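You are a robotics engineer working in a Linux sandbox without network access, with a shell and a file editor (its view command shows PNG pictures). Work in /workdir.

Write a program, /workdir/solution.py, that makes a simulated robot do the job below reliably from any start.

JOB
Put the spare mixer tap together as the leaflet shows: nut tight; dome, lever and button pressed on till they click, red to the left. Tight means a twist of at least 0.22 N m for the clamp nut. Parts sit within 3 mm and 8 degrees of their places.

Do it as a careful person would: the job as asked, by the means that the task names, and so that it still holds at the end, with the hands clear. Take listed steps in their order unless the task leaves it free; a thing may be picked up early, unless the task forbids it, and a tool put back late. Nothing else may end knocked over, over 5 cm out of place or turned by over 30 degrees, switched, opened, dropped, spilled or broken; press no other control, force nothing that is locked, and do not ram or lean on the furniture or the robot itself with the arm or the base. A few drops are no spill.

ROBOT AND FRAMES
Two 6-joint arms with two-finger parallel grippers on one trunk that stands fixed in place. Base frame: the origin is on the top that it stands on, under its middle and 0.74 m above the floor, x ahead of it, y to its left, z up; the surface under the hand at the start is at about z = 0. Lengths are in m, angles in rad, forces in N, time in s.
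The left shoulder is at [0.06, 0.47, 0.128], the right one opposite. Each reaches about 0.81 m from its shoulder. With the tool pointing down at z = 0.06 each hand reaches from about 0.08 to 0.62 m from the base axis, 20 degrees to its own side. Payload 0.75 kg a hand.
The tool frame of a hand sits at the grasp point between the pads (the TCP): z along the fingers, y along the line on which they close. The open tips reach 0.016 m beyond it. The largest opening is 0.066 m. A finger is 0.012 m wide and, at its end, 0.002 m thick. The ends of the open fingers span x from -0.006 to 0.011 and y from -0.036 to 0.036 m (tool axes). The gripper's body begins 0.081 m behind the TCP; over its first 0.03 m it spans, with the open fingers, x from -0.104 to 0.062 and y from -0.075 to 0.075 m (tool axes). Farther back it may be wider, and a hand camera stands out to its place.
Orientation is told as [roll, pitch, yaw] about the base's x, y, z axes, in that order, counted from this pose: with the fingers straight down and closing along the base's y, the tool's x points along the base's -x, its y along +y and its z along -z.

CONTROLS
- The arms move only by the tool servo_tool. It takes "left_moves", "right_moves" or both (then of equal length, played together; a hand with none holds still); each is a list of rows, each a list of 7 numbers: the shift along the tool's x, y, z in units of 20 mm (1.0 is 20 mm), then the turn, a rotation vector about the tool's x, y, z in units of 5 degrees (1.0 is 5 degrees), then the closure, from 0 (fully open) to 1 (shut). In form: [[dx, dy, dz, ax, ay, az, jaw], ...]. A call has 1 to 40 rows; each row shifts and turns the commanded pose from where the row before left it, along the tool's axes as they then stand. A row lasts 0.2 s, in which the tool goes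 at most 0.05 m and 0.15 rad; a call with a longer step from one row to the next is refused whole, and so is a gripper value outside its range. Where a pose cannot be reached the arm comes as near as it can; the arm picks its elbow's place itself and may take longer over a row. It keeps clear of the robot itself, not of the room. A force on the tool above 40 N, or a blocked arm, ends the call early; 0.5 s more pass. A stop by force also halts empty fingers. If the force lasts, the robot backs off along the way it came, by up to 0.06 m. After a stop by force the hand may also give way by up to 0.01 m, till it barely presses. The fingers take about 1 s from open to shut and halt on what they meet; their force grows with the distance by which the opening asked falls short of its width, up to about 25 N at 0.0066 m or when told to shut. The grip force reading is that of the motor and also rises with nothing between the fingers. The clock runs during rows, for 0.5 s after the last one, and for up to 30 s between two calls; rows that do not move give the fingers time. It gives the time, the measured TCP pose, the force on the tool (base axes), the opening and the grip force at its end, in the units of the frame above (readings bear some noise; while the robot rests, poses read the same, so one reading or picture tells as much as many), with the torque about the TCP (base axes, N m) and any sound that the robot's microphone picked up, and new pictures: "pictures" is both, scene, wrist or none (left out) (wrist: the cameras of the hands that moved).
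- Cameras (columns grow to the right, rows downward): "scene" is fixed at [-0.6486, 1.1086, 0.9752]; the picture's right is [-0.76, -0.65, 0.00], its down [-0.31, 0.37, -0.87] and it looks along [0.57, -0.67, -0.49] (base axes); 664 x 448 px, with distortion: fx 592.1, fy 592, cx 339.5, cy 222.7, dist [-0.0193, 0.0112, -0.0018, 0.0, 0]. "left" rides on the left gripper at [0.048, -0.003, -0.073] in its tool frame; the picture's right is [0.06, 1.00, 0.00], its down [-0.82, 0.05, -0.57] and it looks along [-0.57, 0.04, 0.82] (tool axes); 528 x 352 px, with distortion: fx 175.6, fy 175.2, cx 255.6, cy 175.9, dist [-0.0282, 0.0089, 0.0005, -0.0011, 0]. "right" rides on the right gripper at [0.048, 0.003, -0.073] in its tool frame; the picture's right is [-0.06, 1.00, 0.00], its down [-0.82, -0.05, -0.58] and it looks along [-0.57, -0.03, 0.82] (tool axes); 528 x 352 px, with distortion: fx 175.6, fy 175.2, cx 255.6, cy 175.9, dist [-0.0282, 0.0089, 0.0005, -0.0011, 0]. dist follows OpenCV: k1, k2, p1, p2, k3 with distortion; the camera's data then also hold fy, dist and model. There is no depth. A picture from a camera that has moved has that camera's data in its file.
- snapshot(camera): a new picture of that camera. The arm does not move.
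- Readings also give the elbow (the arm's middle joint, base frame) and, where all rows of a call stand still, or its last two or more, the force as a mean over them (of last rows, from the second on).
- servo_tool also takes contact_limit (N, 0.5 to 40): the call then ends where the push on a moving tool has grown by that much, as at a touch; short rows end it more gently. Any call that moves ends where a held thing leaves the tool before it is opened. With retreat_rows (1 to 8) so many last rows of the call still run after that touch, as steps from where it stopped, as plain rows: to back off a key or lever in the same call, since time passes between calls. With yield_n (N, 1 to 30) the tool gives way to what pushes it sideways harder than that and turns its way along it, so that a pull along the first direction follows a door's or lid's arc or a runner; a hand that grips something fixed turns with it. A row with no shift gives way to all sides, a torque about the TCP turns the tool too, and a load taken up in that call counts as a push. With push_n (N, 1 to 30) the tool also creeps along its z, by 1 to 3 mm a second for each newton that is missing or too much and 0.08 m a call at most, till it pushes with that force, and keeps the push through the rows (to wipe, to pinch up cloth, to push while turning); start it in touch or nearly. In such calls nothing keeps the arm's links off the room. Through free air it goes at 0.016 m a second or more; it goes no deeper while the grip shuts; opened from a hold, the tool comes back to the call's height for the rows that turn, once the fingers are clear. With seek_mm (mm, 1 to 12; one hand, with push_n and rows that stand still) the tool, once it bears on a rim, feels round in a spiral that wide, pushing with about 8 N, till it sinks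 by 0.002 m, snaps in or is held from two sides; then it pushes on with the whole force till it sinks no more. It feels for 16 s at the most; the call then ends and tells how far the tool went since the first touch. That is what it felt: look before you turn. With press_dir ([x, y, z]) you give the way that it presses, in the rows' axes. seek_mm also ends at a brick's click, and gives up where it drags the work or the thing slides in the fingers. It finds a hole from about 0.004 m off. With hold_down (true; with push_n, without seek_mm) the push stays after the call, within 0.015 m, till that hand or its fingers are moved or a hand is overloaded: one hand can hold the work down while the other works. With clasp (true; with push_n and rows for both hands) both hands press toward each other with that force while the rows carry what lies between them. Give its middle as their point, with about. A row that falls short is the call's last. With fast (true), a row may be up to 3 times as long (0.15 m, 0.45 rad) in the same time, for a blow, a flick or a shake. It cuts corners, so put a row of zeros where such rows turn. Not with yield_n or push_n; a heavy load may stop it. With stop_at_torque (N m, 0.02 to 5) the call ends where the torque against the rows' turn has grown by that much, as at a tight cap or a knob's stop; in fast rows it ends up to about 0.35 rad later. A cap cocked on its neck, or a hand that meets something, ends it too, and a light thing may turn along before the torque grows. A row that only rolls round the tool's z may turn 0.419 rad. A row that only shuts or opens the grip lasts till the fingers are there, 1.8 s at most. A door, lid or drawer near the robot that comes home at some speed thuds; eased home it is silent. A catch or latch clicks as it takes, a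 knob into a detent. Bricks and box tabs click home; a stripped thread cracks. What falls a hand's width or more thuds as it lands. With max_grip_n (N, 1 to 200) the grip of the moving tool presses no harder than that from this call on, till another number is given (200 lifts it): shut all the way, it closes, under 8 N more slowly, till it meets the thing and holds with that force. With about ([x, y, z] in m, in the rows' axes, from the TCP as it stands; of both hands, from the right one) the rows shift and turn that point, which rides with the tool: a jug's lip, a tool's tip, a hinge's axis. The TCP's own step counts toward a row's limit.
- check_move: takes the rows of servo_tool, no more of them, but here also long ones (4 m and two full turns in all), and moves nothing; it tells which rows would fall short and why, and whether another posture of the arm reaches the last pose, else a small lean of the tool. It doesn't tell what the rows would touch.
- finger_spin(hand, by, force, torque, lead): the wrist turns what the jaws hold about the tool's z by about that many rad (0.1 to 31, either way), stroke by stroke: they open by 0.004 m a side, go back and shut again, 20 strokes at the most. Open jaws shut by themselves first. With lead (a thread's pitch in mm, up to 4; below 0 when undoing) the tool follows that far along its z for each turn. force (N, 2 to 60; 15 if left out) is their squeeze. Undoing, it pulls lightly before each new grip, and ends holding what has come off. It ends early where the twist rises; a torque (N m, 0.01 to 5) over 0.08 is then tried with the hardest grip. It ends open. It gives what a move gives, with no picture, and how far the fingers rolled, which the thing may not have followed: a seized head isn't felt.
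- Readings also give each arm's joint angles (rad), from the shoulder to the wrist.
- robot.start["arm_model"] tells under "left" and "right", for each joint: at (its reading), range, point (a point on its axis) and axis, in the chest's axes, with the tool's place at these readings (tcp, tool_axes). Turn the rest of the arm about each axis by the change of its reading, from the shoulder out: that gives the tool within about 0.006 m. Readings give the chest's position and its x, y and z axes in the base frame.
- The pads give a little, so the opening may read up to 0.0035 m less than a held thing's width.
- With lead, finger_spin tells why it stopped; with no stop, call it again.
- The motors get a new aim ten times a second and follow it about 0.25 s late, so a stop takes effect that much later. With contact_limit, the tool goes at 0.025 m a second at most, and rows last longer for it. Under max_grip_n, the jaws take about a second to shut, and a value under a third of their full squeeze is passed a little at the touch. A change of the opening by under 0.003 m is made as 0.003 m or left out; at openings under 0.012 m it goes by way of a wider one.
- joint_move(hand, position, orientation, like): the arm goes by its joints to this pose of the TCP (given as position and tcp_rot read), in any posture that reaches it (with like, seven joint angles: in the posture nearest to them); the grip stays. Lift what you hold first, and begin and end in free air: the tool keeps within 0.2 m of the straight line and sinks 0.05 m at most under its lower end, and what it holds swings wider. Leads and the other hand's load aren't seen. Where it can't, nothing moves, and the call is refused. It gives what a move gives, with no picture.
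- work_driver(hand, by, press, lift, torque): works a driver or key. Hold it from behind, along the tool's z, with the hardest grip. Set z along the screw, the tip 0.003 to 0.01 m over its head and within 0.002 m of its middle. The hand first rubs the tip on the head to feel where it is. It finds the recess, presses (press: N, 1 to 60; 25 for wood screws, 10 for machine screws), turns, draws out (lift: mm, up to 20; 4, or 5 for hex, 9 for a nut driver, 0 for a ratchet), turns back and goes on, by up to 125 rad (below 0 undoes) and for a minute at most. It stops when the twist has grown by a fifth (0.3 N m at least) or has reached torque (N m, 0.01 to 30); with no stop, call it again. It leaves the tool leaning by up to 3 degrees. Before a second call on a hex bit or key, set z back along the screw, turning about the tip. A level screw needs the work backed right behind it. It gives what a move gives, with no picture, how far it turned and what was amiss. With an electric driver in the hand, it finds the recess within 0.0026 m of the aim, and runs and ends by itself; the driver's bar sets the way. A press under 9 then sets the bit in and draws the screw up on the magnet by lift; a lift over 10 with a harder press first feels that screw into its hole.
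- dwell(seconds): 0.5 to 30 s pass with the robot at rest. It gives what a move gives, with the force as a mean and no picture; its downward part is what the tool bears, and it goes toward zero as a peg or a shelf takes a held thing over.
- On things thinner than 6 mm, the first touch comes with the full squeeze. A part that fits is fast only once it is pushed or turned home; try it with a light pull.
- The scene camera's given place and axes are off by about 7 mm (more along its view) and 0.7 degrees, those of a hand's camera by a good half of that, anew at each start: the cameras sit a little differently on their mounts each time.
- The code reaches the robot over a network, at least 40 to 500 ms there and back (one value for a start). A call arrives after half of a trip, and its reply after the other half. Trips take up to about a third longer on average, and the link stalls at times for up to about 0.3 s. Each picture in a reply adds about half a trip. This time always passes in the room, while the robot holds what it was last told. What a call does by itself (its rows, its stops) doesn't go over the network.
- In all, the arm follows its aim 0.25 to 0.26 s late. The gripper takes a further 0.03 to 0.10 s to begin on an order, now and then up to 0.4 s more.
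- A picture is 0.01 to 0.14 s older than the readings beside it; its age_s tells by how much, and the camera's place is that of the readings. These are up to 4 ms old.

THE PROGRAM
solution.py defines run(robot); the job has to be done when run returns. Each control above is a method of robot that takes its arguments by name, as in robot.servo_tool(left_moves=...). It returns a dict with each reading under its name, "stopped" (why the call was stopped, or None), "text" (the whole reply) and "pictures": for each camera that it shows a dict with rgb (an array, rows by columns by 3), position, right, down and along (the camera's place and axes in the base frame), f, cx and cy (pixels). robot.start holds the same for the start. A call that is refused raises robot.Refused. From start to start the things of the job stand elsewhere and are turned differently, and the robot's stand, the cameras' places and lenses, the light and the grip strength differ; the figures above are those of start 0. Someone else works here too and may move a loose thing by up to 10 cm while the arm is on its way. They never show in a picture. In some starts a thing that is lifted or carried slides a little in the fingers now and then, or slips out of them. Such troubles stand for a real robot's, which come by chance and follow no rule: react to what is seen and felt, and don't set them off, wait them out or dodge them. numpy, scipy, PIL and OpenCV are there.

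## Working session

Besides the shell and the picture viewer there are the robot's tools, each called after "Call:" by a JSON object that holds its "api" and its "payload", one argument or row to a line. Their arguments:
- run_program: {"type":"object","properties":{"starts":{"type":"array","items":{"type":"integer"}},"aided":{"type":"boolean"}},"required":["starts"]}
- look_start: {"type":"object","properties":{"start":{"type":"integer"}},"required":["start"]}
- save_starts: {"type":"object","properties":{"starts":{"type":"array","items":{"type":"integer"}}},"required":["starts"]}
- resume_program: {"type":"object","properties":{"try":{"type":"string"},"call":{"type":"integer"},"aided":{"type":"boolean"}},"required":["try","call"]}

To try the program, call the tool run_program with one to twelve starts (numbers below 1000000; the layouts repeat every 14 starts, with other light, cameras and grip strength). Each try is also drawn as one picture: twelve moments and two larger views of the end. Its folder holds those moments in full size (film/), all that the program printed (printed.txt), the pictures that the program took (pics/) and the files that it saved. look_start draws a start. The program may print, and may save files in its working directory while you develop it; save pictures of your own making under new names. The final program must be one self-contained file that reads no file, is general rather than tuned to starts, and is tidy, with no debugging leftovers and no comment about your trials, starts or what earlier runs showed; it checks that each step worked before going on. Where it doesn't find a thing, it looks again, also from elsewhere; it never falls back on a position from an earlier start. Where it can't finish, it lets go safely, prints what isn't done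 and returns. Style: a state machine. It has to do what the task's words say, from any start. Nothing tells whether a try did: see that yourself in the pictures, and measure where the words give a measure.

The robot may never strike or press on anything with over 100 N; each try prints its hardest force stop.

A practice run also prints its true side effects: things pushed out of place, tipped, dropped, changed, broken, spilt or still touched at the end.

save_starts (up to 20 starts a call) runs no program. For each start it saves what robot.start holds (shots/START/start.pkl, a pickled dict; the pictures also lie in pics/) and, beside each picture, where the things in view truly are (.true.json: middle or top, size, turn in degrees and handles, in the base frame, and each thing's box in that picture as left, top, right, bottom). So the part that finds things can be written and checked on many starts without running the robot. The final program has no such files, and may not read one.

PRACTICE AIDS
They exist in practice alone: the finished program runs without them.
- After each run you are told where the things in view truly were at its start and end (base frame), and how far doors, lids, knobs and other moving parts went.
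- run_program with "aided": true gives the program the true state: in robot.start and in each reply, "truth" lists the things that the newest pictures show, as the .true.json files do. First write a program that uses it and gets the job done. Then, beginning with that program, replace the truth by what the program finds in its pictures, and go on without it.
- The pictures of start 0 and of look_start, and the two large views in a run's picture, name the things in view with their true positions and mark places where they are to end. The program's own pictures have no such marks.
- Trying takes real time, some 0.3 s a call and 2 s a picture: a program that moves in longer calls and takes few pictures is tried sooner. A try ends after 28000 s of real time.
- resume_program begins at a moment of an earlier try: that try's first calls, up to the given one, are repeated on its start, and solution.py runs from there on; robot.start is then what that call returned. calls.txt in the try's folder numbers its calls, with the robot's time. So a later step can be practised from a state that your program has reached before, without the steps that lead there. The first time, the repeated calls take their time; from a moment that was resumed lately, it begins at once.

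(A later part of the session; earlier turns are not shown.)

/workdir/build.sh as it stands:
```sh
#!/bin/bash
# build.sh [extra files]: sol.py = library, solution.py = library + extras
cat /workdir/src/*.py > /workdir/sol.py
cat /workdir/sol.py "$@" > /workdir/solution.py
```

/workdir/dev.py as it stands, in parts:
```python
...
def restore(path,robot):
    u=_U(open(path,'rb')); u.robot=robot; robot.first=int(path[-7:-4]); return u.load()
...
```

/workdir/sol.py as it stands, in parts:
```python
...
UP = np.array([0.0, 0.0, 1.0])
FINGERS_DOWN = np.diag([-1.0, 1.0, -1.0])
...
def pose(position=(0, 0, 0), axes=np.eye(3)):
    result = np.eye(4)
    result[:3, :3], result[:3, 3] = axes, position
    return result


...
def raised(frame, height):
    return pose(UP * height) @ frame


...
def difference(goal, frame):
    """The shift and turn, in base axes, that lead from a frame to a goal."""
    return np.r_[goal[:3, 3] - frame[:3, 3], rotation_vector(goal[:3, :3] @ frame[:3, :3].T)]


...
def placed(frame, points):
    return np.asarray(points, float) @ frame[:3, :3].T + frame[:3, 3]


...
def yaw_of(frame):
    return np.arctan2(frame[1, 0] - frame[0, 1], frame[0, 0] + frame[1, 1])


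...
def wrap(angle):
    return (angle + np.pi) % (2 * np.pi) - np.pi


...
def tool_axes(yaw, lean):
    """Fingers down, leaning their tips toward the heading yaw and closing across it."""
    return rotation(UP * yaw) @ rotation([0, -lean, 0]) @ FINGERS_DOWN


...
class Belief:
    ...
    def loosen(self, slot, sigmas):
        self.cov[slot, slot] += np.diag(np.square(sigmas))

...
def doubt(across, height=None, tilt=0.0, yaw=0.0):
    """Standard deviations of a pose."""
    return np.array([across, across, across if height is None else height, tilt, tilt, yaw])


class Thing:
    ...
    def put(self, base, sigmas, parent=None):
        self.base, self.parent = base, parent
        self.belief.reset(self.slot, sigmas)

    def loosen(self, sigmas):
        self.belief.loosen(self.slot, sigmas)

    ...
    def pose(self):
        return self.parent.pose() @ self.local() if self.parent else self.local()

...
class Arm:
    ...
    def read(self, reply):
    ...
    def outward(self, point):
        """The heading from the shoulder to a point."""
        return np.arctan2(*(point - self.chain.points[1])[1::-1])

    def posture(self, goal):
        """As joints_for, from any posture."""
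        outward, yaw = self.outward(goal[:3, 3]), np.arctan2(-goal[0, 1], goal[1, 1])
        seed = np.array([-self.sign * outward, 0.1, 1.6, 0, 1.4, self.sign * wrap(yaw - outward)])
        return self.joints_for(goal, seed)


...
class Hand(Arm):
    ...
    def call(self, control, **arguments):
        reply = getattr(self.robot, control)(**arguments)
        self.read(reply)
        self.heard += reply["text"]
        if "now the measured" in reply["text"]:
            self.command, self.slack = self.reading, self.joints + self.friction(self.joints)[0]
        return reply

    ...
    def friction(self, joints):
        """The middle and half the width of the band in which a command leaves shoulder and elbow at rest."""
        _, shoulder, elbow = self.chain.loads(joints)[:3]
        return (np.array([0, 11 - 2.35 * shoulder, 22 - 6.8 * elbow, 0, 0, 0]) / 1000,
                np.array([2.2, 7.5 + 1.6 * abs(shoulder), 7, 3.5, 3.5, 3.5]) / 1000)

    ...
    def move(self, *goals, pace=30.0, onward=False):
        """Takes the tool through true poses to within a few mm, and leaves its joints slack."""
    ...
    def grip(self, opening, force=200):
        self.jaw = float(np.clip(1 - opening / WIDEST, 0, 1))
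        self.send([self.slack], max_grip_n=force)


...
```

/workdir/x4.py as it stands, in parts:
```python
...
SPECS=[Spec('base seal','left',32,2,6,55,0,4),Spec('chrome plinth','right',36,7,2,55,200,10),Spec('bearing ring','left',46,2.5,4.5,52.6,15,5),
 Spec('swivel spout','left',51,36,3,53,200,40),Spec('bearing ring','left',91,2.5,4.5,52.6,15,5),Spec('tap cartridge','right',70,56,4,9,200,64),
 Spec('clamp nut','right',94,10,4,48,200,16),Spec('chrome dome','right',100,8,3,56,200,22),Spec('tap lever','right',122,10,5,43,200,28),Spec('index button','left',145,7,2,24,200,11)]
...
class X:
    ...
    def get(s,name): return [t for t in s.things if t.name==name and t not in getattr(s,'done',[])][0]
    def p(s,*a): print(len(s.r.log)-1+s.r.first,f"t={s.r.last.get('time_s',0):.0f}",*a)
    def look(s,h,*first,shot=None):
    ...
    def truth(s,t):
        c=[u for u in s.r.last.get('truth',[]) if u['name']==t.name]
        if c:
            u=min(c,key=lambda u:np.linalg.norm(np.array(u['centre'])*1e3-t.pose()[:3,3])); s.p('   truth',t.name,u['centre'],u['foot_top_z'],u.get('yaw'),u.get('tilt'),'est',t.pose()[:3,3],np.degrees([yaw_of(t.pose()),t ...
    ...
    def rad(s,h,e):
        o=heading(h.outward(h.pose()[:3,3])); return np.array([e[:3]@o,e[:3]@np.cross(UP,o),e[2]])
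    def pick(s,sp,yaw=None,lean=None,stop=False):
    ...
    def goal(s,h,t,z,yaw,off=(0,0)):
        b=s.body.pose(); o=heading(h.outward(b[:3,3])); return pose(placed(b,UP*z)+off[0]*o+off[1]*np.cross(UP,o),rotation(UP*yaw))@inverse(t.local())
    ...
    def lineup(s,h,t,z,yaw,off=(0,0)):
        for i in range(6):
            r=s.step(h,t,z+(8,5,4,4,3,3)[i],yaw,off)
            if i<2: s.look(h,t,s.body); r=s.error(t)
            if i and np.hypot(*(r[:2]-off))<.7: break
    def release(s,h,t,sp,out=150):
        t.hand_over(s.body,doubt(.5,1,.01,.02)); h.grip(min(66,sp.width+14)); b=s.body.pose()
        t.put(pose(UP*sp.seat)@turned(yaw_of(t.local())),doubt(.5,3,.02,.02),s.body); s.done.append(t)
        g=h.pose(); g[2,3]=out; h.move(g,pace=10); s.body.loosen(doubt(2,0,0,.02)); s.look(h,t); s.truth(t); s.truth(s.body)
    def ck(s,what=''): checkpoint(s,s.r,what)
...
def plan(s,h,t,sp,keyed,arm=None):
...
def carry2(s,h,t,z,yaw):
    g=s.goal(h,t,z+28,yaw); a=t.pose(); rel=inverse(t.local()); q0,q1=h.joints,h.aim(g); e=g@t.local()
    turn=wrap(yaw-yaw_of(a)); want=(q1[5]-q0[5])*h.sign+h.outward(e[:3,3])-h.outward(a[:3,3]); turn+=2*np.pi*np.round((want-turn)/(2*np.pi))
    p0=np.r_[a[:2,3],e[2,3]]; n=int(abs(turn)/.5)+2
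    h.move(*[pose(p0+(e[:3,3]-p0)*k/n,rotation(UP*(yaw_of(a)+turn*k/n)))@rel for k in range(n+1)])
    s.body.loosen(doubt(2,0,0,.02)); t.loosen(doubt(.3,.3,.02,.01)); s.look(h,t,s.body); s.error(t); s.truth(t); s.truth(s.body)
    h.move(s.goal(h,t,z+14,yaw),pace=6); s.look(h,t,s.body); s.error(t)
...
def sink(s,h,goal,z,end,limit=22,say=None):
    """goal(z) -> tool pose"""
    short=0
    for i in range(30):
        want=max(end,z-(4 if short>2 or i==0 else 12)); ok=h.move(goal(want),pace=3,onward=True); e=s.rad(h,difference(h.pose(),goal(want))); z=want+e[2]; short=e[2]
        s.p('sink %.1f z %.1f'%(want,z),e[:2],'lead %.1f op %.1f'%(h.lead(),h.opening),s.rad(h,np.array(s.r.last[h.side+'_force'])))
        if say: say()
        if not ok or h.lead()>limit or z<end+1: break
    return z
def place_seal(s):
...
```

```bash
cd /workdir && cut -c1-180 runs/053_start1/log.txt | grep -v look
```

```text
328 t=568    truth clamp nut [0.29, -0.002, 0.11] [0.102, 0.117] -67.0 0 est [290.2   -1.79 101.45] [134.98   0.3 ]
328 t=568    truth tap body [0.29, -0.002, 0.054] [0.0, 0.108] 135.0 0 est [290.13  -2.06   0.17] [134.98   0.15]
331 t=573 grip 47.5 [ 0.42 -0.41  1.61]
CHECKPOINT 331 
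333 t=586 a -2.40 lag -0.3 [1.66 1.1  2.58] [-0.34, -0.08, 0.03] op 47.5
337 t=599    truth clamp nut [0.29, -0.004, 0.109] [0.101, 0.116] 18.0 0 est [289.85  -3.07 100.87] [135.91   0.54]
337 t=599    truth tap body [0.29, -0.004, 0.054] [0.0, 0.108] 136.0 0 est [289.82  -3.33   0.18] [135.91   0.15]
340 t=604 grip 47.5 [ 0.46 -0.35  1.36]
CHECKPOINT 340 
342 t=617 a -2.40 lag -0.7 [1.97 1.12 2.13] [0.03, -0.08, 0.09] op 47.5
346 t=630    truth clamp nut [0.289, -0.005, 0.108] [0.1, 0.115] 104.0 0 est [289.69  -4.18 100.08] [136.38   0.66]
346 t=630    truth tap body [0.289, -0.005, 0.054] [0.0, 0.108] 136.0 0 est [289.7   -4.4    0.17] [136.38   0.15]
349 t=635 grip 47.9 [ 0.38 -0.86  1.13]
CHECKPOINT 349 
351 t=647 a -2.40 lag -0.4 [0.42 1.12 1.56] [0.34, -0.38, 0.04] op 47.9
355 t=661    truth clamp nut [0.289, -0.005, 0.106] [0.099, 0.114] -169.0 0 est [289.54  -4.61  98.63] [136.36   0.76]
355 t=661    truth tap body [0.289, -0.005, 0.054] [0.0, 0.108] 136.0 0 est [289.58  -4.84   0.18] [136.36   0.15]
358 t=666 grip 48.2 [-0.06  0.   -1.25]
CHECKPOINT 358 
359 t=668 a 2.00 lag -0.1 [-0.15 -0.15 -1.1 ] [-0.01, 0.27, 0.05] op 48.2
360 t=669    truth clamp nut [0.289, -0.005, 0.106] [0.099, 0.114] 169.0 0 est [288.92  -4.95  98.58] [136.     0.76]
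360 t=669    truth tap body [0.289, -0.005, 0.054] [0.0, 0.108] 136.0 0 est [288.96  -5.19   0.18] [136.01   0.16]
361 t=671 a 1.60 lag -0.1 [-0.83 -0.44 -0.99] [-0.38, 0.37, 0.04] op 48.2
362 t=672    truth clamp nut [0.289, -0.005, 0.106] [0.098, 0.114] 146.0 0 est [288.73  -5.08  98.57] [135.97   0.75]
362 t=672    truth tap body [0.289, -0.005, 0.054] [0.0, 0.108] 136.0 0 est [288.77  -5.31   0.18] [135.97   0.16]
363 t=674 a 1.20 lag 0.0 [-0.91 -0.55 -1.06] [-0.14, -0.03, 0.04] op 48.2
364 t=675    truth clamp nut [0.289, -0.005, 0.106] [0.098, 0.114] 123.0 0 est [288.6   -4.93  98.55] [136.2    0.75]
364 t=675    truth tap body [0.289, -0.005, 0.054] [0.0, 0.108] 136.0 0 est [288.65  -5.16   0.19] [136.2    0.16]
365 t=677 a 0.80 lag -0.0 [-0.76 -0.38 -0.56] [0.62, -0.37, 0.0] op 48.2
366 t=678    truth clamp nut [0.289, -0.005, 0.106] [0.098, 0.114] 100.0 0 est [288.95  -4.58  98.56] [136.02   0.75]
366 t=678    truth tap body [0.289, -0.005, 0.054] [0.0, 0.108] 136.0 0 est [288.99  -4.8    0.19] [136.02   0.16]
367 t=680 a 0.40 lag -0.2 [-0.07 -0.1  -0.27] [-0.43, 0.11, 0.09] op 48.2
368 t=681    truth clamp nut [0.289, -0.005, 0.106] [0.098, 0.114] 78.0 0 est [289.3   -4.77  98.57] [135.87   0.75]
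368 t=681    truth tap body [0.289, -0.005, 0.054] [0.0, 0.108] 136.0 0 est [289.34  -4.98   0.19] [135.88   0.16]
369 t=684 a 0.00 lag -0.1 [ 0.06 -0.17  0.09] [-0.44, 0.07, 0.04] op 48.2
370 t=684    truth clamp nut [0.289, -0.005, 0.106] [0.098, 0.114] 55.0 0 est [289.09  -5.04  98.57] [135.99   0.75]
370 t=684    truth tap body [0.289, -0.005, 0.054] [0.0, 0.108] 136.0 0 est [289.13  -5.25   0.19] [135.99   0.16]
371 t=687 a -0.40 lag -0.0 [-0.22 -0.11  0.03] [0.27, -0.21, 0.03] op 48.2
372 t=688    truth clamp nut [0.289, -0.005, 0.106] [0.098, 0.113] 32.0 0 est [289.58  -4.98  98.57] [135.77   0.75]
372 t=688    truth tap body [0.289, -0.005, 0.054] [0.0, 0.108] 136.0 0 est [289.61  -5.18   0.18] [135.77   0.16]
373 t=690 a -0.80 lag 0.1 [-0.17 -0.03  0.48] [-0.05, 0.02, 0.11] op 48.2
374 t=690    truth clamp nut [0.289, -0.005, 0.106] [0.098, 0.113] 9.0 0 est [289.75  -5.15  98.58] [135.85   0.76]
374 t=690    truth tap body [0.289, -0.005, 0.054] [0.0, 0.108] 136.0 0 est [289.77  -5.33   0.18] [135.85   0.16]
375 t=693 a -1.20 lag -0.1 [-0.12  0.12  0.27] [-0.44, 0.2, 0.09] op 48.2
376 t=694    truth clamp nut [0.289, -0.005, 0.106] [0.098, 0.113] -14.0 0 est [290.18  -5.19  98.58] [136.     0.76]
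376 t=694    truth tap body [0.289, -0.005, 0.054] [0.0, 0.108] 136.0 0 est [290.19  -5.37   0.19] [136.     0.16]
377 t=696 a -1.60 lag -0.2 [-0.06  0.07  0.3 ] [0.5, -0.21, 0.11] op 48.2
378 t=697    truth clamp nut [0.289, -0.005, 0.105] [0.098, 0.113] -37.0 0 est [288.88  -5.02  98.57] [136.08   0.76]
378 t=697    truth tap body [0.289, -0.005, 0.054] [0.0, 0.108] 136.0 0 est [288.89  -5.2    0.19] [136.08   0.17]
379 t=699 a -2.00 lag -0.2 [-0.33  0.19  0.62] [-0.42, 0.28, 0.12] op 48.2
380 t=700    truth clamp nut [0.289, -0.005, 0.105] [0.098, 0.113] -59.0 0 est [288.74  -5.26  98.57] [135.76   0.75]
380 t=700    truth tap body [0.289, -0.005, 0.054] [0.0, 0.108] 136.0 0 est [288.75  -5.43   0.18] [135.77   0.17]
381 t=702 a -2.40 lag -0.2 [-0.51  0.42  1.  ] [-0.29, 0.32, 0.2] op 48.2
382 t=703    truth clamp nut [0.289, -0.005, 0.105] [0.097, 0.113] -81.0 0 est [288.77  -5.16  98.56] [135.89   0.75]
382 t=703    truth tap body [0.289, -0.005, 0.054] [0.0, 0.108] 136.0 0 est [288.78  -5.32   0.18] [135.89   0.17]
386 t=718    truth clamp nut [0.289, -0.005, 0.105] [0.097, 0.113] -81.0 0 est [289.04  -5.1   97.42] [136.11   0.82]
386 t=718    truth tap body [0.289, -0.005, 0.054] [0.0, 0.108] 136.0 0 est [289.11  -5.26   0.18] [136.11   0.17]
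389 t=723 grip 48.2 [-0.7   0.49 -0.31]
CHECKPOINT 389 
390 t=725 a 2.00 lag -0.8 [ 0.26 -1.05 -0.45] [0.38, -0.02, 0.16] op 47.5
391 t=726    truth clamp nut [0.289, -0.005, 0.105] [0.097, 0.113] -93.0 0 est [288.56  -5.09  97.38] [135.94   0.82]
391 t=726    truth tap body [0.289, -0.005, 0.054] [0.0, 0.108] 136.0 0 est [288.63  -5.26   0.18] [135.94   0.17]
392 t=728 a 1.60 lag 0.2 [-0.65  5.05 -0.22] [0.19, 0.0, 0.21] op 47.5
393 t=729    truth clamp nut [0.289, -0.005, 0.105] [0.097, 0.113] -99.0 0 est [288.49  -5.14  97.37] [136.05   0.82]
393 t=729    truth tap body [0.289, -0.005, 0.054] [0.0, 0.108] 136.0 0 est [288.56  -5.3    0.19] [136.05   0.17]
394 t=731 a 1.20 lag 0.4 [ 4.04  6.66 -0.03] [-0.23, -0.12, 0.22] op 43.9
395 t=732    truth clamp nut [0.284, -0.003, 0.105] [0.097, 0.113] -103.0 0 est [287.56  -5.55  97.35] [132.06   0.81]
395 t=732    truth tap body [0.284, -0.003, 0.054] [0.0, 0.108] 132.0 0 est [287.62  -5.71   0.19] [132.06   0.17]
   >> 70 servo_tool ['stopped in row 6 (right hand): the held thing left the tool; the commanded pose is now the measured one']
396 t=735 a 0.80 lag 0.8 [-2.23 -1.25  0.48] [-0.26, 0.23, 0.04] op 0.0
397 t=736    truth clamp nut [0.277, 0.025, 0.105] [0.097, 0.113] -104.0 0 est [287.54  -5.57  97.35] [132.06   0.81]
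397 t=736    truth tap body [0.277, 0.025, 0.054] [0.0, 0.108] 131.0 0 est [287.61  -5.74   0.19] [132.06   0.17]
398 t=738 a 0.40 lag 0.1 [-0.    0.23  0.13] [-0.06, 0.16, 0.08] op 0.0
399 t=738    truth clamp nut [0.277, 0.025, 0.105] [0.097, 0.113] -104.0 0 est [287.54  -5.57  97.35] [132.06   0.81]
399 t=738    truth tap body [0.277, 0.025, 0.054] [0.0, 0.108] 131.0 0 est [287.61  -5.74   0.19] [132.06   0.17]
400 t=741 a 0.00 lag -0.3 [-0.39 -1.74  0.6 ] [0.09, -0.16, 0.04] op 0.0
401 t=742    truth clamp nut [0.277, 0.025, 0.105] [0.097, 0.113] -104.0 0 est [287.54  -5.57  97.35] [132.06   0.81]
401 t=742    truth tap body [0.277, 0.025, 0.054] [0.0, 0.108] 131.0 0 est [287.61  -5.74   0.19] [132.06   0.17]
402 t=744 a -0.40 lag -0.3 [-0.39  0.69 -0.61] [-0.27, 0.23, 0.06] op 0.0
403 t=745    truth clamp nut [0.277, 0.025, 0.105] [0.097, 0.113] -104.0 0 est [287.55  -5.56  97.36] [132.06   0.81]
403 t=745    truth tap body [0.277, 0.025, 0.054] [0.0, 0.108] 131.0 0 est [287.62  -5.72   0.19] [132.06   0.17]
404 t=747 a -0.80 lag 0.3 [ 0.95 -0.54  3.09] [0.22, -0.15, -0.01] op 0.0
405 t=748    truth clamp nut [0.277, 0.025, 0.105] [0.097, 0.113] -104.0 0 est [287.57  -5.54  97.36] [132.06   0.81]
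405 t=748    truth tap body [0.277, 0.025, 0.054] [0.0, 0.108] 131.0 0 est [287.64  -5.7    0.19] [132.07   0.17]
406 t=750 a -1.20 lag 0.3 [-0.18  1.51 -3.56] [-0.33, 0.03, -0.03] op 0.0
407 t=751    truth clamp nut [0.277, 0.025, 0.105] [0.097, 0.113] -104.0 0 est [287.58  -5.54  97.37] [132.06   0.81]
407 t=751    truth tap body [0.277, 0.025, 0.054] [0.0, 0.108] 131.0 0 est [287.64  -5.7    0.19] [132.06   0.17]
408 t=753 a -1.60 lag -0.4 [ 1.74  0.43 -0.33] [-0.32, 0.31, 0.12] op 0.0
409 t=754    truth clamp nut [0.277, 0.025, 0.105] [0.097, 0.113] -104.0 0 est [287.57  -5.53  97.37] [132.06   0.81]
409 t=754    truth tap body [0.277, 0.025, 0.054] [0.0, 0.108] 131.0 0 est [287.63  -5.7    0.2 ] [132.06   0.17]
410 t=756 a -2.00 lag -0.3 [ 1.91 -1.09 -2.41] [0.0, 0.15, 0.1] op 0.0
411 t=757    truth clamp nut [0.279, 0.026, 0.107] [0.098, 0.115] -104.0 1 est [287.56  -5.54  97.37] [132.06   0.81]
411 t=757    truth tap body [0.278, 0.026, 0.056] [0.0, 0.111] 131.0 1 est [287.62  -5.71   0.19] [132.06   0.17]
412 t=759 a -2.40 lag 0.0 [-0.7   0.3  -1.01] [0.04, -0.05, -0.01] op 0.0
413 t=760    truth clamp nut [0.28, 0.028, 0.108] [0.098, 0.117] -104.0 2 est [287.56  -5.54  97.37] [132.06   0.81]
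413 t=760    truth tap body [0.279, 0.026, 0.057] [0.0, 0.113] 131.0 2 est [287.62  -5.71   0.19] [132.06   0.17]
417 t=776    truth clamp nut [0.245, 0.007, 0.105] [0.097, 0.113] -107.0 0 est [287.56  -5.54  97.37] [132.06   0.81]
417 t=776    truth tap body [0.245, 0.007, 0.054] [0.0, 0.108] 127.0 0 est [287.63  -5.7    0.19] [132.06   0.17]
420 t=781 grip 0.0 [-0.   0.1 -0.5]
CHECKPOINT 420 
421 t=783 a 2.00 lag 0.1 [-0.51 -0.41 -2.33] [0.36, -0.07, 0.02] op 0.0
422 t=784    truth clamp nut [0.245, 0.007, 0.105] [0.097, 0.113] -107.0 0 est [287.55  -5.54  97.37] [132.06   0.81]
422 t=784    truth tap body [0.245, 0.007, 0.054] [0.0, 0.108] 127.0 0 est [287.62  -5.7    0.2 ] [132.06   0.17]
423 t=786 a 1.60 lag -0.2 [0.13 0.02 0.71] [0.35, -0.12, 0.03] op 0.0
424 t=787    truth clamp nut [0.245, 0.007, 0.105] [0.097, 0.113] -107.0 0 est [287.54  -5.54  97.37] [132.05   0.81]
424 t=787    truth tap body [0.245, 0.007, 0.054] [0.0, 0.108] 127.0 0 est [287.61  -5.7    0.19] [132.06   0.17]
425 t=789 a 1.20 lag -0.1 [ 0.88 -1.12  0.41] [0.37, -0.08, -0.01] op 0.0
426 t=790    truth clamp nut [0.245, 0.007, 0.105] [0.097, 0.113] -107.0 0 est [287.53  -5.54  97.37] [132.05   0.8 ]
426 t=790    truth tap body [0.245, 0.007, 0.054] [0.0, 0.108] 127.0 0 est [287.61  -5.7    0.19] [132.06   0.17]
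427 t=792 a 0.80 lag 0.3 [-1.26 -0.3  -0.19] [0.14, -0.13, -0.02] op 0.0
428 t=793    truth clamp nut [0.245, 0.007, 0.105] [0.097, 0.113] -107.0 0 est [287.53  -5.53  97.37] [132.05   0.8 ]
428 t=793    truth tap body [0.245, 0.007, 0.054] [0.0, 0.108] 127.0 0 est [287.6   -5.7    0.19] [132.05   0.17]
429 t=796 a 0.40 lag -0.3 [0.73 0.18 0.36] [0.29, -0.21, 0.01] op 0.0
430 t=796    truth clamp nut [0.245, 0.007, 0.105] [0.097, 0.113] -107.0 0 est [287.53  -5.53  97.37] [132.05   0.8 ]
430 t=796    truth tap body [0.245, 0.007, 0.054] [0.0, 0.108] 127.0 0 est [287.6   -5.7    0.19] [132.05   0.17]
431 t=799 a 0.00 lag 0.4 [0.16 1.32 2.95] [-0.19, 0.2, -0.02] op 0.0
432 t=800    truth clamp nut [0.245, 0.007, 0.105] [0.097, 0.113] -107.0 0 est [287.53  -5.53  97.37] [132.05   0.8 ]
432 t=800    truth tap body [0.245, 0.007, 0.054] [0.0, 0.108] 127.0 0 est [287.6   -5.7    0.19] [132.05   0.17]
433 t=802 a -0.40 lag -0.1 [ 0.39 -0.09  1.17] [0.17, -0.01, 0.02] op 0.0
434 t=802    truth clamp nut [0.245, 0.007, 0.105] [0.097, 0.113] -107.0 0 est [287.55  -5.52  97.37] [132.06   0.81]
434 t=802    truth tap body [0.245, 0.007, 0.054] [0.0, 0.108] 127.0 0 est [287.63  -5.69   0.2 ] [132.06   0.17]
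435 t=805 a -0.80 lag 0.1 [ 0.25 -0.4   1.86] [0.32, -0.1, -0.01] op 0.0
436 t=806    truth clamp nut [0.245, 0.007, 0.105] [0.097, 0.113] -107.0 0 est [287.56  -5.51  97.38] [132.06   0.8 ]
436 t=806    truth tap body [0.245, 0.007, 0.054] [0.0, 0.108] 127.0 0 est [287.64  -5.68   0.2 ] [132.06   0.17]
437 t=808 a -1.20 lag 0.1 [-0.89  0.   -0.41] [-0.21, 0.17, 0.02] op 0.0
438 t=809    truth clamp nut [0.245, 0.007, 0.105] [0.097, 0.113] -107.0 0 est [287.57  -5.52  97.37] [132.06   0.8 ]
438 t=809    truth tap body [0.245, 0.007, 0.054] [0.0, 0.108] 127.0 0 est [287.64  -5.68   0.2 ] [132.07   0.17]
439 t=811 a -1.60 lag -0.1 [0.55 0.75 1.53] [-0.08, -0.06, 0.05] op 0.0
440 t=812    truth clamp nut [0.245, 0.007, 0.105] [0.097, 0.113] -107.0 0 est [287.56  -5.51  97.38] [132.06   0.8 ]
440 t=812    truth tap body [0.245, 0.007, 0.054] [0.0, 0.108] 127.0 0 est [287.64  -5.68   0.2 ] [132.06   0.17]
441 t=814 a -2.00 lag 0.2 [ 0.48 -1.19  4.23] [-0.14, 0.11, 0.03] op 0.0
442 t=815    truth clamp nut [0.245, 0.007, 0.105] [0.097, 0.113] -107.0 0 est [287.55  -5.52  97.37] [132.06   0.8 ]
442 t=815    truth tap body [0.245, 0.007, 0.054] [0.0, 0.108] 127.0 0 est [287.63  -5.68   0.2 ] [132.06   0.17]
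443 t=817 a -2.40 lag -0.3 [-0.6  -0.39 -3.15] [-0.13, 0.05, 0.03] op 0.0
444 t=818    truth clamp nut [0.245, 0.007, 0.105] [0.097, 0.113] -107.0 0 est [287.55  -5.52  97.37] [132.06   0.8 ]
444 t=818    truth tap body [0.245, 0.007, 0.054] [0.0, 0.108] 127.0 0 est [287.63  -5.68   0.2 ] [132.06   0.17]
448 t=833    truth clamp nut [0.231, -0.025, 0.105] [0.097, 0.113] -118.0 0 est [287.56  -5.52  97.37] [132.06   0.8 ]
448 t=833    truth tap body [0.231, -0.025, 0.054] [0.0, 0.108] 117.0 0 est [287.63  -5.68   0.2 ] [132.06   0.17]
451 t=839 grip 0.0 [-0.79  0.54  1.92]
CHECKPOINT 451 
452 t=841 a 2.00 lag 0.4 [ 0.21 -0.38 -1.93] [0.17, -0.15, -0.01] op 0.0
453 t=842    truth clamp nut [0.231, -0.025, 0.105] [0.097, 0.113] -118.0 0 est [287.54  -5.51  97.38] [132.06   0.8 ]
453 t=842    truth tap body [0.231, -0.025, 0.054] [0.0, 0.108] 117.0 0 est [287.62  -5.68   0.2 ] [132.06   0.17]
454 t=844 a 1.60 lag -0.2 [-0.28 -0.58  0.19] [-0.09, -0.07, 0.04] op 0.0
455 t=845    truth clamp nut [0.231, -0.025, 0.105] [0.097, 0.113] -118.0 0 est [287.53  -5.52  97.38] [132.06   0.8 ]
455 t=845    truth tap body [0.231, -0.025, 0.054] [0.0, 0.108] 117.0 0 est [287.62  -5.68   0.2 ] [132.06   0.17]
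456 t=847 a 1.20 lag -0.2 [ 0.   -0.17 -0.22] [-0.18, 0.04, 0.04] op 0.0
457 t=848    truth clamp nut [0.231, -0.025, 0.105] [0.097, 0.113] -118.0 0 est [287.52  -5.51  97.38] [132.06   0.8 ]
457 t=848    truth tap body [0.231, -0.025, 0.054] [0.0, 0.108] 117.0 0 est [287.61  -5.68   0.2 ] [132.06   0.17]
458 t=850 a 0.80 lag 0.1 [-0.77 -0.3  -0.35] [-0.31, 0.05, 0.0] op 0.0
459 t=851    truth clamp nut [0.231, -0.025, 0.105] [0.097, 0.113] -118.0 0 est [287.52  -5.51  97.37] [132.06   0.8 ]
459 t=851    truth tap body [0.231, -0.025, 0.054] [0.0, 0.108] 117.0 0 est [287.61  -5.67   0.2 ] [132.06   0.17]
460 t=853 a 0.40 lag 0.0 [0.69 0.4  0.33] [0.18, 0.0, 0.0] op 0.0
461 t=854    truth clamp nut [0.231, -0.025, 0.105] [0.097, 0.113] -118.0 0 est [287.52  -5.51  97.37] [132.06   0.8 ]
461 t=854    truth tap body [0.231, -0.025, 0.054] [0.0, 0.108] 117.0 0 est [287.61  -5.67   0.2 ] [132.06   0.17]
462 t=856 a 0.00 lag -0.4 [0.48 0.21 2.8 ] [-0.35, 0.08, 0.05] op 0.0
463 t=857    truth clamp nut [0.231, -0.025, 0.105] [0.097, 0.113] -118.0 0 est [287.52  -5.51  97.37] [132.06   0.8 ]
463 t=857    truth tap body [0.231, -0.025, 0.054] [0.0, 0.108] 117.0 0 est [287.61  -5.67   0.2 ] [132.06   0.17]
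464 t=860 a -0.40 lag 0.6 [-0.34  0.89 -0.46] [0.01, -0.07, 0.01] op 0.0
465 t=860    truth clamp nut [0.231, -0.025, 0.105] [0.097, 0.113] -118.0 0 est [287.54  -5.5   97.38] [132.06   0.8 ]
465 t=860    truth tap body [0.231, -0.025, 0.054] [0.0, 0.108] 117.0 0 est [287.62  -5.66   0.2 ] [132.06   0.17]
466 t=862 a -0.80 lag -0.1 [-0.23 -0.01  1.41] [-0.06, -0.08, 0.03] op 0.0
467 t=863    truth clamp nut [0.231, -0.025, 0.105] [0.097, 0.113] -118.0 0 est [287.55  -5.49  97.39] [132.06   0.8 ]
467 t=863    truth tap body [0.231, -0.025, 0.054] [0.0, 0.108] 117.0 0 est [287.63  -5.66   0.2 ] [132.06   0.17]
468 t=866 a -1.20 lag -0.0 [-0.    0.1  -0.52] [-0.3, 0.25, 0.03] op 0.0
469 t=866    truth clamp nut [0.231, -0.025, 0.105] [0.097, 0.113] -118.0 0 est [287.56  -5.48  97.39] [132.06   0.8 ]
469 t=866    truth tap body [0.231, -0.025, 0.054] [0.0, 0.108] 117.0 0 est [287.65  -5.65   0.21] [132.07   0.17]
470 t=869 a -1.60 lag -0.1 [ 0.67 -0.27  3.93] [0.16, -0.19, 0.0] op 0.0
471 t=870    truth clamp nut [0.231, -0.025, 0.105] [0.097, 0.113] -118.0 0 est [287.55  -5.47  97.39] [132.06   0.8 ]
471 t=870    truth tap body [0.231, -0.025, 0.054] [0.0, 0.108] 117.0 0 est [287.64  -5.65   0.21] [132.06   0.17]
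472 t=872 a -2.00 lag -0.2 [-0.08 -0.2  -0.26] [-0.13, -0.05, 0.04] op 0.0
473 t=872    truth clamp nut [0.231, -0.025, 0.105] [0.097, 0.113] -118.0 0 est [287.55  -5.48  97.39] [132.06   0.8 ]
473 t=872    truth tap body [0.231, -0.025, 0.054] [0.0, 0.108] 117.0 0 est [287.63  -5.65   0.21] [132.06   0.17]
474 t=875 a -2.40 lag 0.2 [0.12 0.33 0.64] [-0.07, 0.04, 0.02] op 0.0
475 t=876    truth clamp nut [0.231, -0.025, 0.105] [0.097, 0.113] -118.0 0 est [287.55  -5.48  97.39] [132.06   0.8 ]
475 t=876    truth tap body [0.231, -0.025, 0.054] [0.0, 0.108] 117.0 0 est [287.63  -5.65   0.21] [132.06   0.17]
```

```bash
cd /workdir && cat > y.py <<'E'
def tr(s,name):
    u=[u for u in s.r.last['truth'] if u['name']==name][0]; return u['yaw'],u['centre'][:2],u['foot_top_z'][0]
def run2(robot):
    s=restore('/workdir/runs/053_start1/ck_389.pkl',robot); h=s.H['right']; sp=SPECS[6]; t=s.done[-1]
    out=h.outward(s.body.pose()[:3,3]); X=3
    at=lambda z,a:pose(placed(s.body.pose(),UP*z)-tool_axes(out+a,0)@[X,0,16.5],tool_axes(out+a,0))
    z=97.3
    for T,rate in [(.15,.5),(.25,.5),(.3,1.5),(.4,1.5),(.5,3)]:
        h.grip(62); h.move(at(z+7,.5)); s.body.loosen(doubt(2,0,0,.05)); s.look(h,s.body)
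        for i in range(4):
            h.move(at(z+4.5,.5),onward=True,pace=3); e=s.rad(h,difference(at(z+4.5,.5),h.pose()))
            if np.abs(e).max()<1: break
        h.grip(0,200); s.p('T',T,rate,'grip',h.opening,e,robot.last['right_ft_torque']); y0=yaw_of(h.pose()@pose(axes=FINGERS_DOWN))
        n=int(35/(5*rate))
        r=h.call('servo_tool',right_moves=[[0,0,0,0,0,rate,1.]]*n,stop_at_torque=T,about=[X/1000,0,0],pictures='wrist')
        h.command=h.reading; h.slack=h.joints+h.friction(h.joints)[0]
        s.p('  rolled %.1f'%np.degrees(wrap(yaw_of(h.pose()@pose(axes=FINGERS_DOWN))-y0)),r['right_ft_torque'],h.opening,s.rad(h,difference(at(z+4.5,.5),h.pose())),tr(s,'clamp nut'),tr(s,'tap body'))
        if h.opening<45: break
E
./build.sh dev.py x4.py y.py
```

```text
(no output)
```

Call:
{"api": "resume_program", "payload": {
  "try": "053_start1",
  "call": 389,
  "aided": true
}}

```text
start 1: the program ran to its end; ended at 780 s after 37 calls; force stops 0; side effects: mixer nut is still touched; picture: runs/054_start1/film.png
truly, at the start (base frame, m): tap body middle [0.29, -0.002, 0.054], turned 135.0 degrees; base seal middle [0.249, 0.197, 0.014], turned -91.0 degrees; chrome plinth middle [0.252, -0.218, 0.009], turned -89.0 degrees; bearing ring middle [0.337, 0.196, 0.015], turned -91.0 degrees; swivel spout middle [0.371, 0.283, 0.033], turned -91.0 degrees; bearing ring middle [0.425, 0.194, 0.015], turned -91.0 degrees; tap cartridge middle [0.428, -0.303, 0.036], turned -89.0 degrees; clamp nut middle [0.34, -0.216, 0.012], turned -89.0 degrees; chrome dome middle [0.428, -0.214, 0.015], turned -89.0 degrees; tap lever middle [0.294, -0.305, 0.018], turned -89.0 degrees; index button middle [0.26, 0.381, 0.006], turned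 152.0 degrees; yellow tray middle [0.341, -0.26, 0.006], turned -89.0 degrees; green tray middle [0.337, 0.24, 0.013], turned -91.0 degrees; tap leaflet middle [0.604, -0.001, 0.133], turned -90.0 degrees; yellow tea towel middle [0.288, -0.587, 0.028], its own corners [[0.285, -0.63, 0.001], [0.256, -0.708, 0.001], [0.338, -0.592, 0.001], [0.334, -0.452, 0.001]], 19% lying open
truly, at the end (base frame, m): tap body middle [0.289, -0.005, 0.054], turned 136.0 degrees; base seal middle [0.289, -0.005, 0.034], turned -94.0 degrees; chrome plinth middle [0.289, -0.006, 0.041], turned -77.0 degrees; bearing ring middle [0.289, -0.006, 0.049], turned -112.0 degrees; swivel spout middle [0.334, 0.039, 0.079], turned 135.0 degrees; bearing ring middle [0.289, -0.005, 0.095], turned -122.0 degrees; tap cartridge middle [0.29, -0.005, 0.106], turned 135.0 degrees; clamp nut middle [0.289, -0.005, 0.105], turned -99.0 degrees; chrome dome middle [0.428, -0.214, 0.015], turned -89.0 degrees; tap lever middle [0.294, -0.305, 0.018], turned -89.0 degrees; index button middle [0.26, 0.381, 0.006], turned 152.0 degrees; green tray middle [0.337, 0.24, 0.013], turned -91.0 degrees; yellow tray middle [0.341, -0.26, 0.006], turned -89.0 degrees; tap leaflet middle [0.604, -0.001, 0.133], turned -90.0 degrees
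```

```bash
cd /workdir && cut -c1-240 runs/054_start1/log.txt | grep -v look
```

```text
394 t=734 T 0.15 0.5 grip 47.9 [ 0.79 -0.17  0.22] [-0.05, -0.14, 0.0]
   >> 6 servo_tool ['stopped in row 5 (right hand): the torque grew by the amount asked; the commanded pose is now the measured one']
395 t=736   rolled -8.5 [-0.2, 0.54, -0.08] 47.9 [0.64 0.48 0.24] (-90.0, [0.289, -0.005], 0.097) (136.0, [0.289, -0.005], 0.0)
402 t=746 T 0.25 0.5 grip 47.5 [ 0.38  0.01 -0.89] [-0.54, 0.24, 0.02]
   >> 14 servo_tool ['stopped in row 3 (right hand): the torque grew by the amount asked; the commanded pose is now the measured one']
403 t=747   rolled -3.4 [-0.35, 0.42, -0.35] 47.5 [ 0.45  0.29 -0.83] (-93.0, [0.289, -0.005], 0.097) (136.0, [0.289, -0.005], 0.0)
410 t=757 T 0.3 1.5 grip 47.9 [ 0.57 -0.38  0.83] [-0.37, -0.07, -0.02]
   >> 22 servo_tool ['stopped in row 3 (right hand): the torque grew by the amount asked; the commanded pose is now the measured one']
411 t=759   rolled -9.5 [-0.36, 0.1, -0.61] 47.5 [-0.02  0.27  0.84] (-98.0, [0.289, -0.005], 0.097) (136.0, [0.289, -0.005], 0.0)
419 t=769 T 0.4 1.5 grip 48.2 [ 1.24 -0.42  0.7 ] [-0.01, -0.13, -0.12]
   >> 31 servo_tool ['stopped in row 3 (right hand): the torque grew by the amount asked; the commanded pose is now the measured one']
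420 t=771   rolled -12.8 [-0.23, 0.27, -0.43] 47.5 [1.02 0.84 0.59] (-99.0, [0.289, -0.005], 0.097) (136.0, [0.289, -0.005], 0.0)
425 t=778 T 0.5 3 grip 48.2 [ 0.91 -0.19  0.83] [0.2, -0.29, -0.01]
426 t=780   rolled -28.2 [0.19, 0.01, 0.36] 48.2 [0.4  0.96 0.38] (-99.0, [0.289, -0.005], 0.097) (136.0, [0.289, -0.005], 0.0)
```

```bash
cd /workdir && cat >> x4.py <<'E'
def tr(s,name):
    u=[u for u in s.r.last['truth'] if u['name']==name]
    return (name.split()[-1],u[0].get('yaw'),u[0]['centre'][:2],u[0]['foot_top_z'],u[0].get('tilt')) if u else None
def press(s,h,t,opening,top,end,yaw=None,limit=45):
    b=s.body.pose()[:3,3]; yaw=h.outward(b) if yaw is None else yaw
    for lean in np.radians([0,5,10,15,20,25,30]):
        q=h.posture(pose(b+UP*(top+30),tool_axes(yaw,lean)))
        if q is not None and q[2]>.55: break
    R=tool_axes(yaw,lean); at=lambda z:pose(placed(s.body.pose(),UP*z)-R@[4,0,17],R)
    h.jaw=1-opening/66; h.move(at(top+12),pace=8); s.look(h,t,s.body)
    for i in range(3):
        h.move(at(top+5),pace=3,onward=True); e=s.rad(h,difference(h.pose(),at(top+5)))
        if np.hypot(*e[:2])<.8: break
    z=sink(s,h,at,top+5,end,limit); h.move(at(top+20),pace=8); t.loosen(doubt(0,2)); s.look(h,t,s.body); s.truth(t); s.truth(s.body)
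E
cat > y.py <<'E'
def run2(robot):
    s=restore('/workdir/runs/053_start1/ck_389.pkl',robot); h=s.H['right']; sp=SPECS[6]; t=s.done[-1]
    out=h.outward(s.body.pose()[:3,3]); X=3
    at=lambda z,a:pose(placed(s.body.pose(),UP*z)-tool_axes(out+a,0)@[X,0,16.5],tool_axes(out+a,0))
    z=97.3
    h.grip(62); h.move(at(z+7,.5)); s.body.loosen(doubt(2,0,0,.05)); s.look(h,s.body)
    for i in range(4):
        h.move(at(z+4.5,.5),onward=True,pace=3); e=s.rad(h,difference(at(z+4.5,.5),h.pose()))
        if np.abs(e).max()<1: break
    h.grip(0,200)
    for i in range(2):
        r=h.call('servo_tool',right_moves=[[0,0,0,0,0,.7,1.]]*12,stop_at_torque=.3,about=[X/1000,0,0],pictures='wrist'); s.p(r['right_ft_torque'],tr(s,'clamp nut'))
    h.grip(66); h.move(at(160,0),pace=10); s.ck('nut done')
    sp=SPECS[7]; t=s.get(sp.name); yaw,lean,a=plan(s,h,t,sp,False,None)
    s.pick(sp,yaw,lean); carry2(s,h,t,135,a); s.lineup(h,t,128,a); s.ck('dome lined up')
    def say(): s.look(h,t,s.body); s.truth(t)
    z=sink(s,h,lambda z:s.goal(h,t,z,a),132,90,12,say)
    sp.seat=z; s.release(h,t,sp,out=160); s.ck('dome on')
    press(s,h,t,29,z+21,z+10); s.ck('dome pressed')
E
./build.sh dev.py x4.py y.py
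```

```text
(no output)
```

Call:
{"api": "resume_program", "payload": {
  "try": "053_start1",
  "call": 389,
  "aided": true
}}

```text
start 1: the program ran to its end; ended at 831 s after 64 calls; force stops 1, the hardest at 40 N; side effects: none; picture: runs/055_start1/film.png
truly, at the start (base frame, m): tap body middle [0.29, -0.002, 0.054], turned 135.0 degrees; base seal middle [0.249, 0.197, 0.014], turned -91.0 degrees; chrome plinth middle [0.252, -0.218, 0.009], turned -89.0 degrees; bearing ring middle [0.337, 0.196, 0.015], turned -91.0 degrees; swivel spout middle [0.371, 0.283, 0.033], turned -91.0 degrees; bearing ring middle [0.425, 0.194, 0.015], turned -91.0 degrees; tap cartridge middle [0.428, -0.303, 0.036], turned -89.0 degrees; clamp nut middle [0.34, -0.216, 0.012], turned -89.0 degrees; chrome dome middle [0.428, -0.214, 0.015], turned -89.0 degrees; tap lever middle [0.294, -0.305, 0.018], turned -89.0 degrees; index button middle [0.26, 0.381, 0.006], turned 152.0 degrees; yellow tray middle [0.341, -0.26, 0.006], turned -89.0 degrees; green tray middle [0.337, 0.24, 0.013], turned -91.0 degrees; tap leaflet middle [0.604, -0.001, 0.133], turned -90.0 degrees; yellow tea towel middle [0.288, -0.587, 0.028], its own corners [[0.285, -0.63, 0.001], [0.256, -0.708, 0.001], [0.338, -0.592, 0.001], [0.334, -0.452, 0.001]], 19% lying open
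truly, at the end (base frame, m): tap body middle [0.289, -0.005, 0.054], turned 136.0 degrees; base seal middle [0.289, -0.005, 0.034], turned -94.0 degrees; chrome plinth middle [0.29, -0.006, 0.041], turned -77.0 degrees; bearing ring middle [0.289, -0.006, 0.049], turned -112.0 degrees; swivel spout middle [0.334, 0.039, 0.079], turned 135.0 degrees; bearing ring middle [0.289, -0.005, 0.095], turned -122.0 degrees; tap cartridge middle [0.29, -0.005, 0.106], turned 135.0 degrees; clamp nut middle [0.289, -0.005, 0.105], turned -97.0 degrees; chrome dome middle [0.289, -0.005, 0.111], turned -59.0 degrees; tap lever middle [0.294, -0.305, 0.018], turned -89.0 degrees; index button middle [0.26, 0.381, 0.006], turned 152.0 degrees; green tray middle [0.337, 0.24, 0.013], turned -91.0 degrees; yellow tray middle [0.341, -0.26, 0.006], turned -89.0 degrees; tap leaflet middle [0.604, -0.001, 0.133], turned -90.0 degrees
```

```bash
cd /workdir && cut -c1-200 runs/055_start1/log.txt | grep -v "err \[\|on body"
```

```text
392 t=730 look r {'tray': 1.0, 'body': 0.85} cam moved [ 0.52 -0.96 -0.76  0.17  0.05  0.01]
   >> 6 servo_tool ['stopped in row 5 (right hand): the torque grew by the amount asked; the commanded pose is now the measured one']
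395 t=736 [-0.21, 0.36, -0.24] ('nut', -94.0, [0.289, -0.005], [0.097, 0.113], 0)
   >> 7 servo_tool ['stopped in row 3 (right hand): the torque grew by the amount asked; the commanded pose is now the measured one']
396 t=738 [-0.27, 0.19, -0.28] ('nut', -97.0, [0.289, -0.005], [0.097, 0.113], 0)
CHECKPOINT 398 nut done
398 t=742 plan [ 34.78   0.   -60.09   0.  ]
398 t=742 pick chrome dome [34.78  0.  ]
400 t=746 look r {'tray': 1.0, 'body': 1.0, 'dome': 0.82} cam moved [-0.07  0.15 -0.04 -0.21  0.06 -0.17]
402 t=749 look r {'tray': 1.0, 'body': 0.8, 'dome': 0.6} cam moved [-0.53 -0.51 -0.12  0.09  0.01 -0.02]
404 t=752 look r {'tray': 1.0, 'dome': 0.52} cam moved [-0.17 -0.57 -0.38  0.03  0.01 -0.02]
408 t=759 look r {'tray': 1.0, 'dome': 0.79} cam moved [ 0.27  0.73 -1.06  0.03  0.   -0.01]
409 t=761 grip 55.4 33.1
410 t=762 look r {'tray': 1.0, 'dome': 0.75} cam moved [-0.04 -0.07 -0.11  0.03 -0.01 -0.  ]
410 t=762 in hand [ 4.78 -0.22 21.38]
413 t=767 look r {'tray': 0.95, 'dome': 0.88} cam moved [ 0.13  0.18  0.14  0.01 -0.    0.02]
413 t=767 in hand [ 4.85 -0.11 21.25] tilt 0.5193537813656426 55.4
413 t=767    truth chrome dome [0.428, -0.216, 0.054] [0.043, 0.066] -89.0 1 est [ 427.49 -215.21   43.48] [-89.13   0.52]
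415 t=773 look r {'tray': 0.95, 'body': 0.95, 'dome': 0.89} cam moved [ 0.   -0.09  0.61  0.17  0.12  0.11]
415 t=773    truth chrome dome [0.289, -0.005, 0.176] [0.165, 0.187] -58.0 0 est [289.03  -3.56 166.23] [-58.14   0.77]
415 t=773    truth tap body [0.289, -0.005, 0.054] [0.0, 0.108] 136.0 0 est [288.42  -4.43   0.19] [135.88   0.17]
417 t=776 look r {'tray': 0.9, 'body': 1.0, 'dome': 0.91} cam moved [ 0.01 -0.23  0.08 -0.01  0.05 -0.03]
419 t=779 look r {'tray': 0.88, 'body': 1.0, 'dome': 0.91} cam moved [-0.04 -0.23 -0.14  0.02  0.01  0.01]
421 t=782 look r {'tray': 0.95, 'body': 1.0, 'dome': 0.91} cam moved [-0.16 -0.46 -0.02  0.03  0.03 -0.03]
CHECKPOINT 422 dome lined up
423 t=786 sink 128.0 z 131.1 [0.74 0.01] lead 5.1 op 55.4 [-0.09 -0.71 -0.3 ]
424 t=787 look r {'tray': 1.0, 'body': 0.94, 'dome': 0.91} cam moved [ 0.01 -0.35 -0.09  0.02 -0.    0.03]
424 t=787    truth chrome dome [0.289, -0.004, 0.141] [0.13, 0.153] -60.0 1 est [288.17  -4.11 131.29] [-60.08   0.23]
425 t=788 sink 127.1 z 122.5 [-0.53  0.48] lead 0.5 op 55.4 [ 5.72 -0.32  0.5 ]
426 t=789 look r {'tray': 0.95, 'body': 1.0, 'dome': 0.91} cam moved [-0.04 -0.33 -0.05  0.02  0.    0.02]
426 t=789    truth chrome dome [0.288, -0.006, 0.133] [0.121, 0.144] -60.0 1 est [287.38  -5.56 122.8 ] [-60.04   0.27]
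427 t=792 sink 110.5 z 113.0 [0.59 0.38] lead 3.1 op 55.4 [15.33 -0.84  5.1 ]
428 t=793 look r {'tray': 0.98, 'body': 0.98, 'dome': 0.89} cam moved [-0.03 -0.21  0.05 -0.02  0.05  0.04]
428 t=793    truth chrome dome [0.289, -0.004, 0.123] [0.112, 0.135] -60.0 1 est [288.04  -4.58 113.19] [-60.06   0.22]
429 t=794 sink 109.0 z 108.2 [-0.61 -0.23] lead 2.3 op 55.4 [-12.39  -0.41  -6.9 ]
430 t=795 look r {'tray': 0.98, 'body': 0.96, 'dome': 0.89} cam moved [ 0.03 -0.19 -0.07  0.05  0.01  0.02]
430 t=795    truth chrome dome [0.289, -0.006, 0.119] [0.107, 0.131] -60.0 2 est [288.03  -6.18 108.76] [-60.15   0.22]
431 t=798 sink 96.2 z 101.9 [-0.01 -0.72] lead 8.4 op 55.4 [-12.66  -0.55  -2.7 ]
432 t=799 look r {'tray': 0.97, 'body': 0.94, 'dome': 0.85} cam moved [ 0.01 -0.17 -0.16  0.03 -0.01 -0.  ]
432 t=799    truth chrome dome [0.289, -0.005, 0.112] [0.101, 0.123] -60.0 0 est [288.8   -5.63 102.  ] [-60.1    0.57]
433 t=800 sink 97.9 z 101.7 [ 0.35 -0.62] lead 12.2 op 55.4 [-12.7   -0.01   0.9 ]
434 t=801 look r {'tray': 0.98, 'body': 0.9, 'dome': 0.91} cam moved [ 0.01 -0.12 -0.02  0.01  0.03  0.01]
434 t=801    truth chrome dome [0.289, -0.005, 0.112] [0.101, 0.123] -60.0 0 est [288.91  -5.46 101.9 ] [-59.86   0.52]
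437 t=806 look r {'tray': 0.98, 'body': 0.88, 'dome': 0.8} cam moved [-0.13 -0.07  0.19  0.   -0.04 -0.03]
437 t=806    truth chrome dome [0.29, -0.005, 0.112] [0.101, 0.123] -60.0 0 est [288.46  -6.17 102.74] [-59.81   0.9 ]
437 t=806    truth tap body [0.289, -0.005, 0.054] [0.0, 0.108] 136.0 0 est [288.22  -6.03   0.2 ] [136.02   0.17]
CHECKPOINT 437 dome on
439 t=809 look r {'tray': 1.0, 'body': 0.96, 'dome': 0.8} cam moved [-0.14 -0.15 -0.04  0.02 -0.02  0.02]
441 t=812 sink 123.7 z 122.8 [-0.92  0.13] lead -1.7 op 29.2 [-8.77 -0.74 -6.  ]
442 t=814 sink 111.7 z 122.4 [0.25 0.25] lead 9.1 op 29.2 [-12.89  -1.2   -0.2 ]
443 t=816 sink 118.4 z 122.1 [1.15 0.24] lead 12.8 op 29.2 [12.26  0.22 10.9 ]
444 t=817 sink 118.1 z 122.0 [1.   0.14] lead 16.7 op 29.2 [ 6.17 -0.09 11.4 ]
445 t=819 sink 118.0 z 121.9 [0.73 0.23] lead 20.5 op 29.2 [ 2.82  0.16 11.6 ]
   >> 57 servo_tool ['heard: snap']
446 t=820 sink 117.9 z 121.2 [0.69 0.1 ] lead 23.8 op 29.2 [-13.56  -0.75   5.3 ]
447 t=822 sink 117.2 z 121.2 [0.6  0.05] lead 27.7 op 29.2 [-9.75  0.34  8.4 ]
448 t=823 sink 117.2 z 121.2 [0.54 0.01] lead 31.7 op 29.2 [ 6.26 -0.72 17.  ]
449 t=825 sink 117.2 z 121.2 [0.51 0.1 ] lead 35.6 op 29.2 [ 0.9   0.66 18.2 ]
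450 t=826 sink 117.2 z 121.1 [0.65 0.05] lead 39.4 op 29.2 [10.16  0.64 25.3 ]
   >> 62 servo_tool ['stopped in row 3 (right hand): the force on the tool passed its limit at 40 N (the readings are from after the stop); the commanded pose is now the measured one']
451 t=828 sink 117.1 z 121.3 [0.66 0.06] lead 5.9 op 29.2 [ 3.35 -0.69  2.2 ]
453 t=830 look r {'tray': 1.0, 'body': 0.95, 'dome': 0.8} cam moved [-0.1  -0.22  0.2  -0.04  0.01  0.05]
453 t=830    truth chrome dome [0.289, -0.005, 0.111] [0.1, 0.122] -59.0 0 est [288.48  -6.31 101.44] [-59.84   1.13]
453 t=830    truth tap body [0.289, -0.005, 0.054] [0.0, 0.108] 136.0 0 est [288.22  -6.02   0.2 ] [135.99   0.17]
CHECKPOINT 453 dome pressed
```

```bash
cd /workdir && python - <<'E'
import re
s=open('x4.py').read()
s=s.replace("        if say: say()\n        if not ok or","        if say: say()\n        if 'heard' in s.r.last['text']: break\n        if not ok or")
open('x4.py','w').write(s)
E
cat > y.py <<'E'
def run2(robot):
    s=restore('/workdir/runs/055_start1/ck_453.pkl',robot); h=s.H['right']; s.done[-1].put(pose(UP*100),doubt(.3,.3,.005,0),s.body)
    h.jaw=0.; h.move(raised(h.pose(),30)); p=s.p
    sp=SPECS[8]; t=s.get(sp.name); b=s.body.pose(); yaw=yaw_of(t.pose())+np.pi/2; lean=0; a=yaw_of(b)
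    s.p(np.degrees([yaw,a+np.pi/2-h.outward(b[:3,3])]))
    yaw-=np.pi
    s.pick(sp,yaw,lean); carry2(s,h,t,138,a); s.lineup(h,t,138,a); s.ck('lever lined up')
    def say(): s.look(h,t,s.body); s.truth(t)
    z=sink(s,h,lambda z:s.goal(h,t,z,a),142,110,12,say)
    sp.seat=z; s.release(h,t,sp,out=185); s.ck('lever on')
    press(s,h,t,24,z+23,z+5,yaw=a-np.pi/2); s.ck('lever pressed')
E
./build.sh dev.py x4.py y.py
```

```text
(no output)
```

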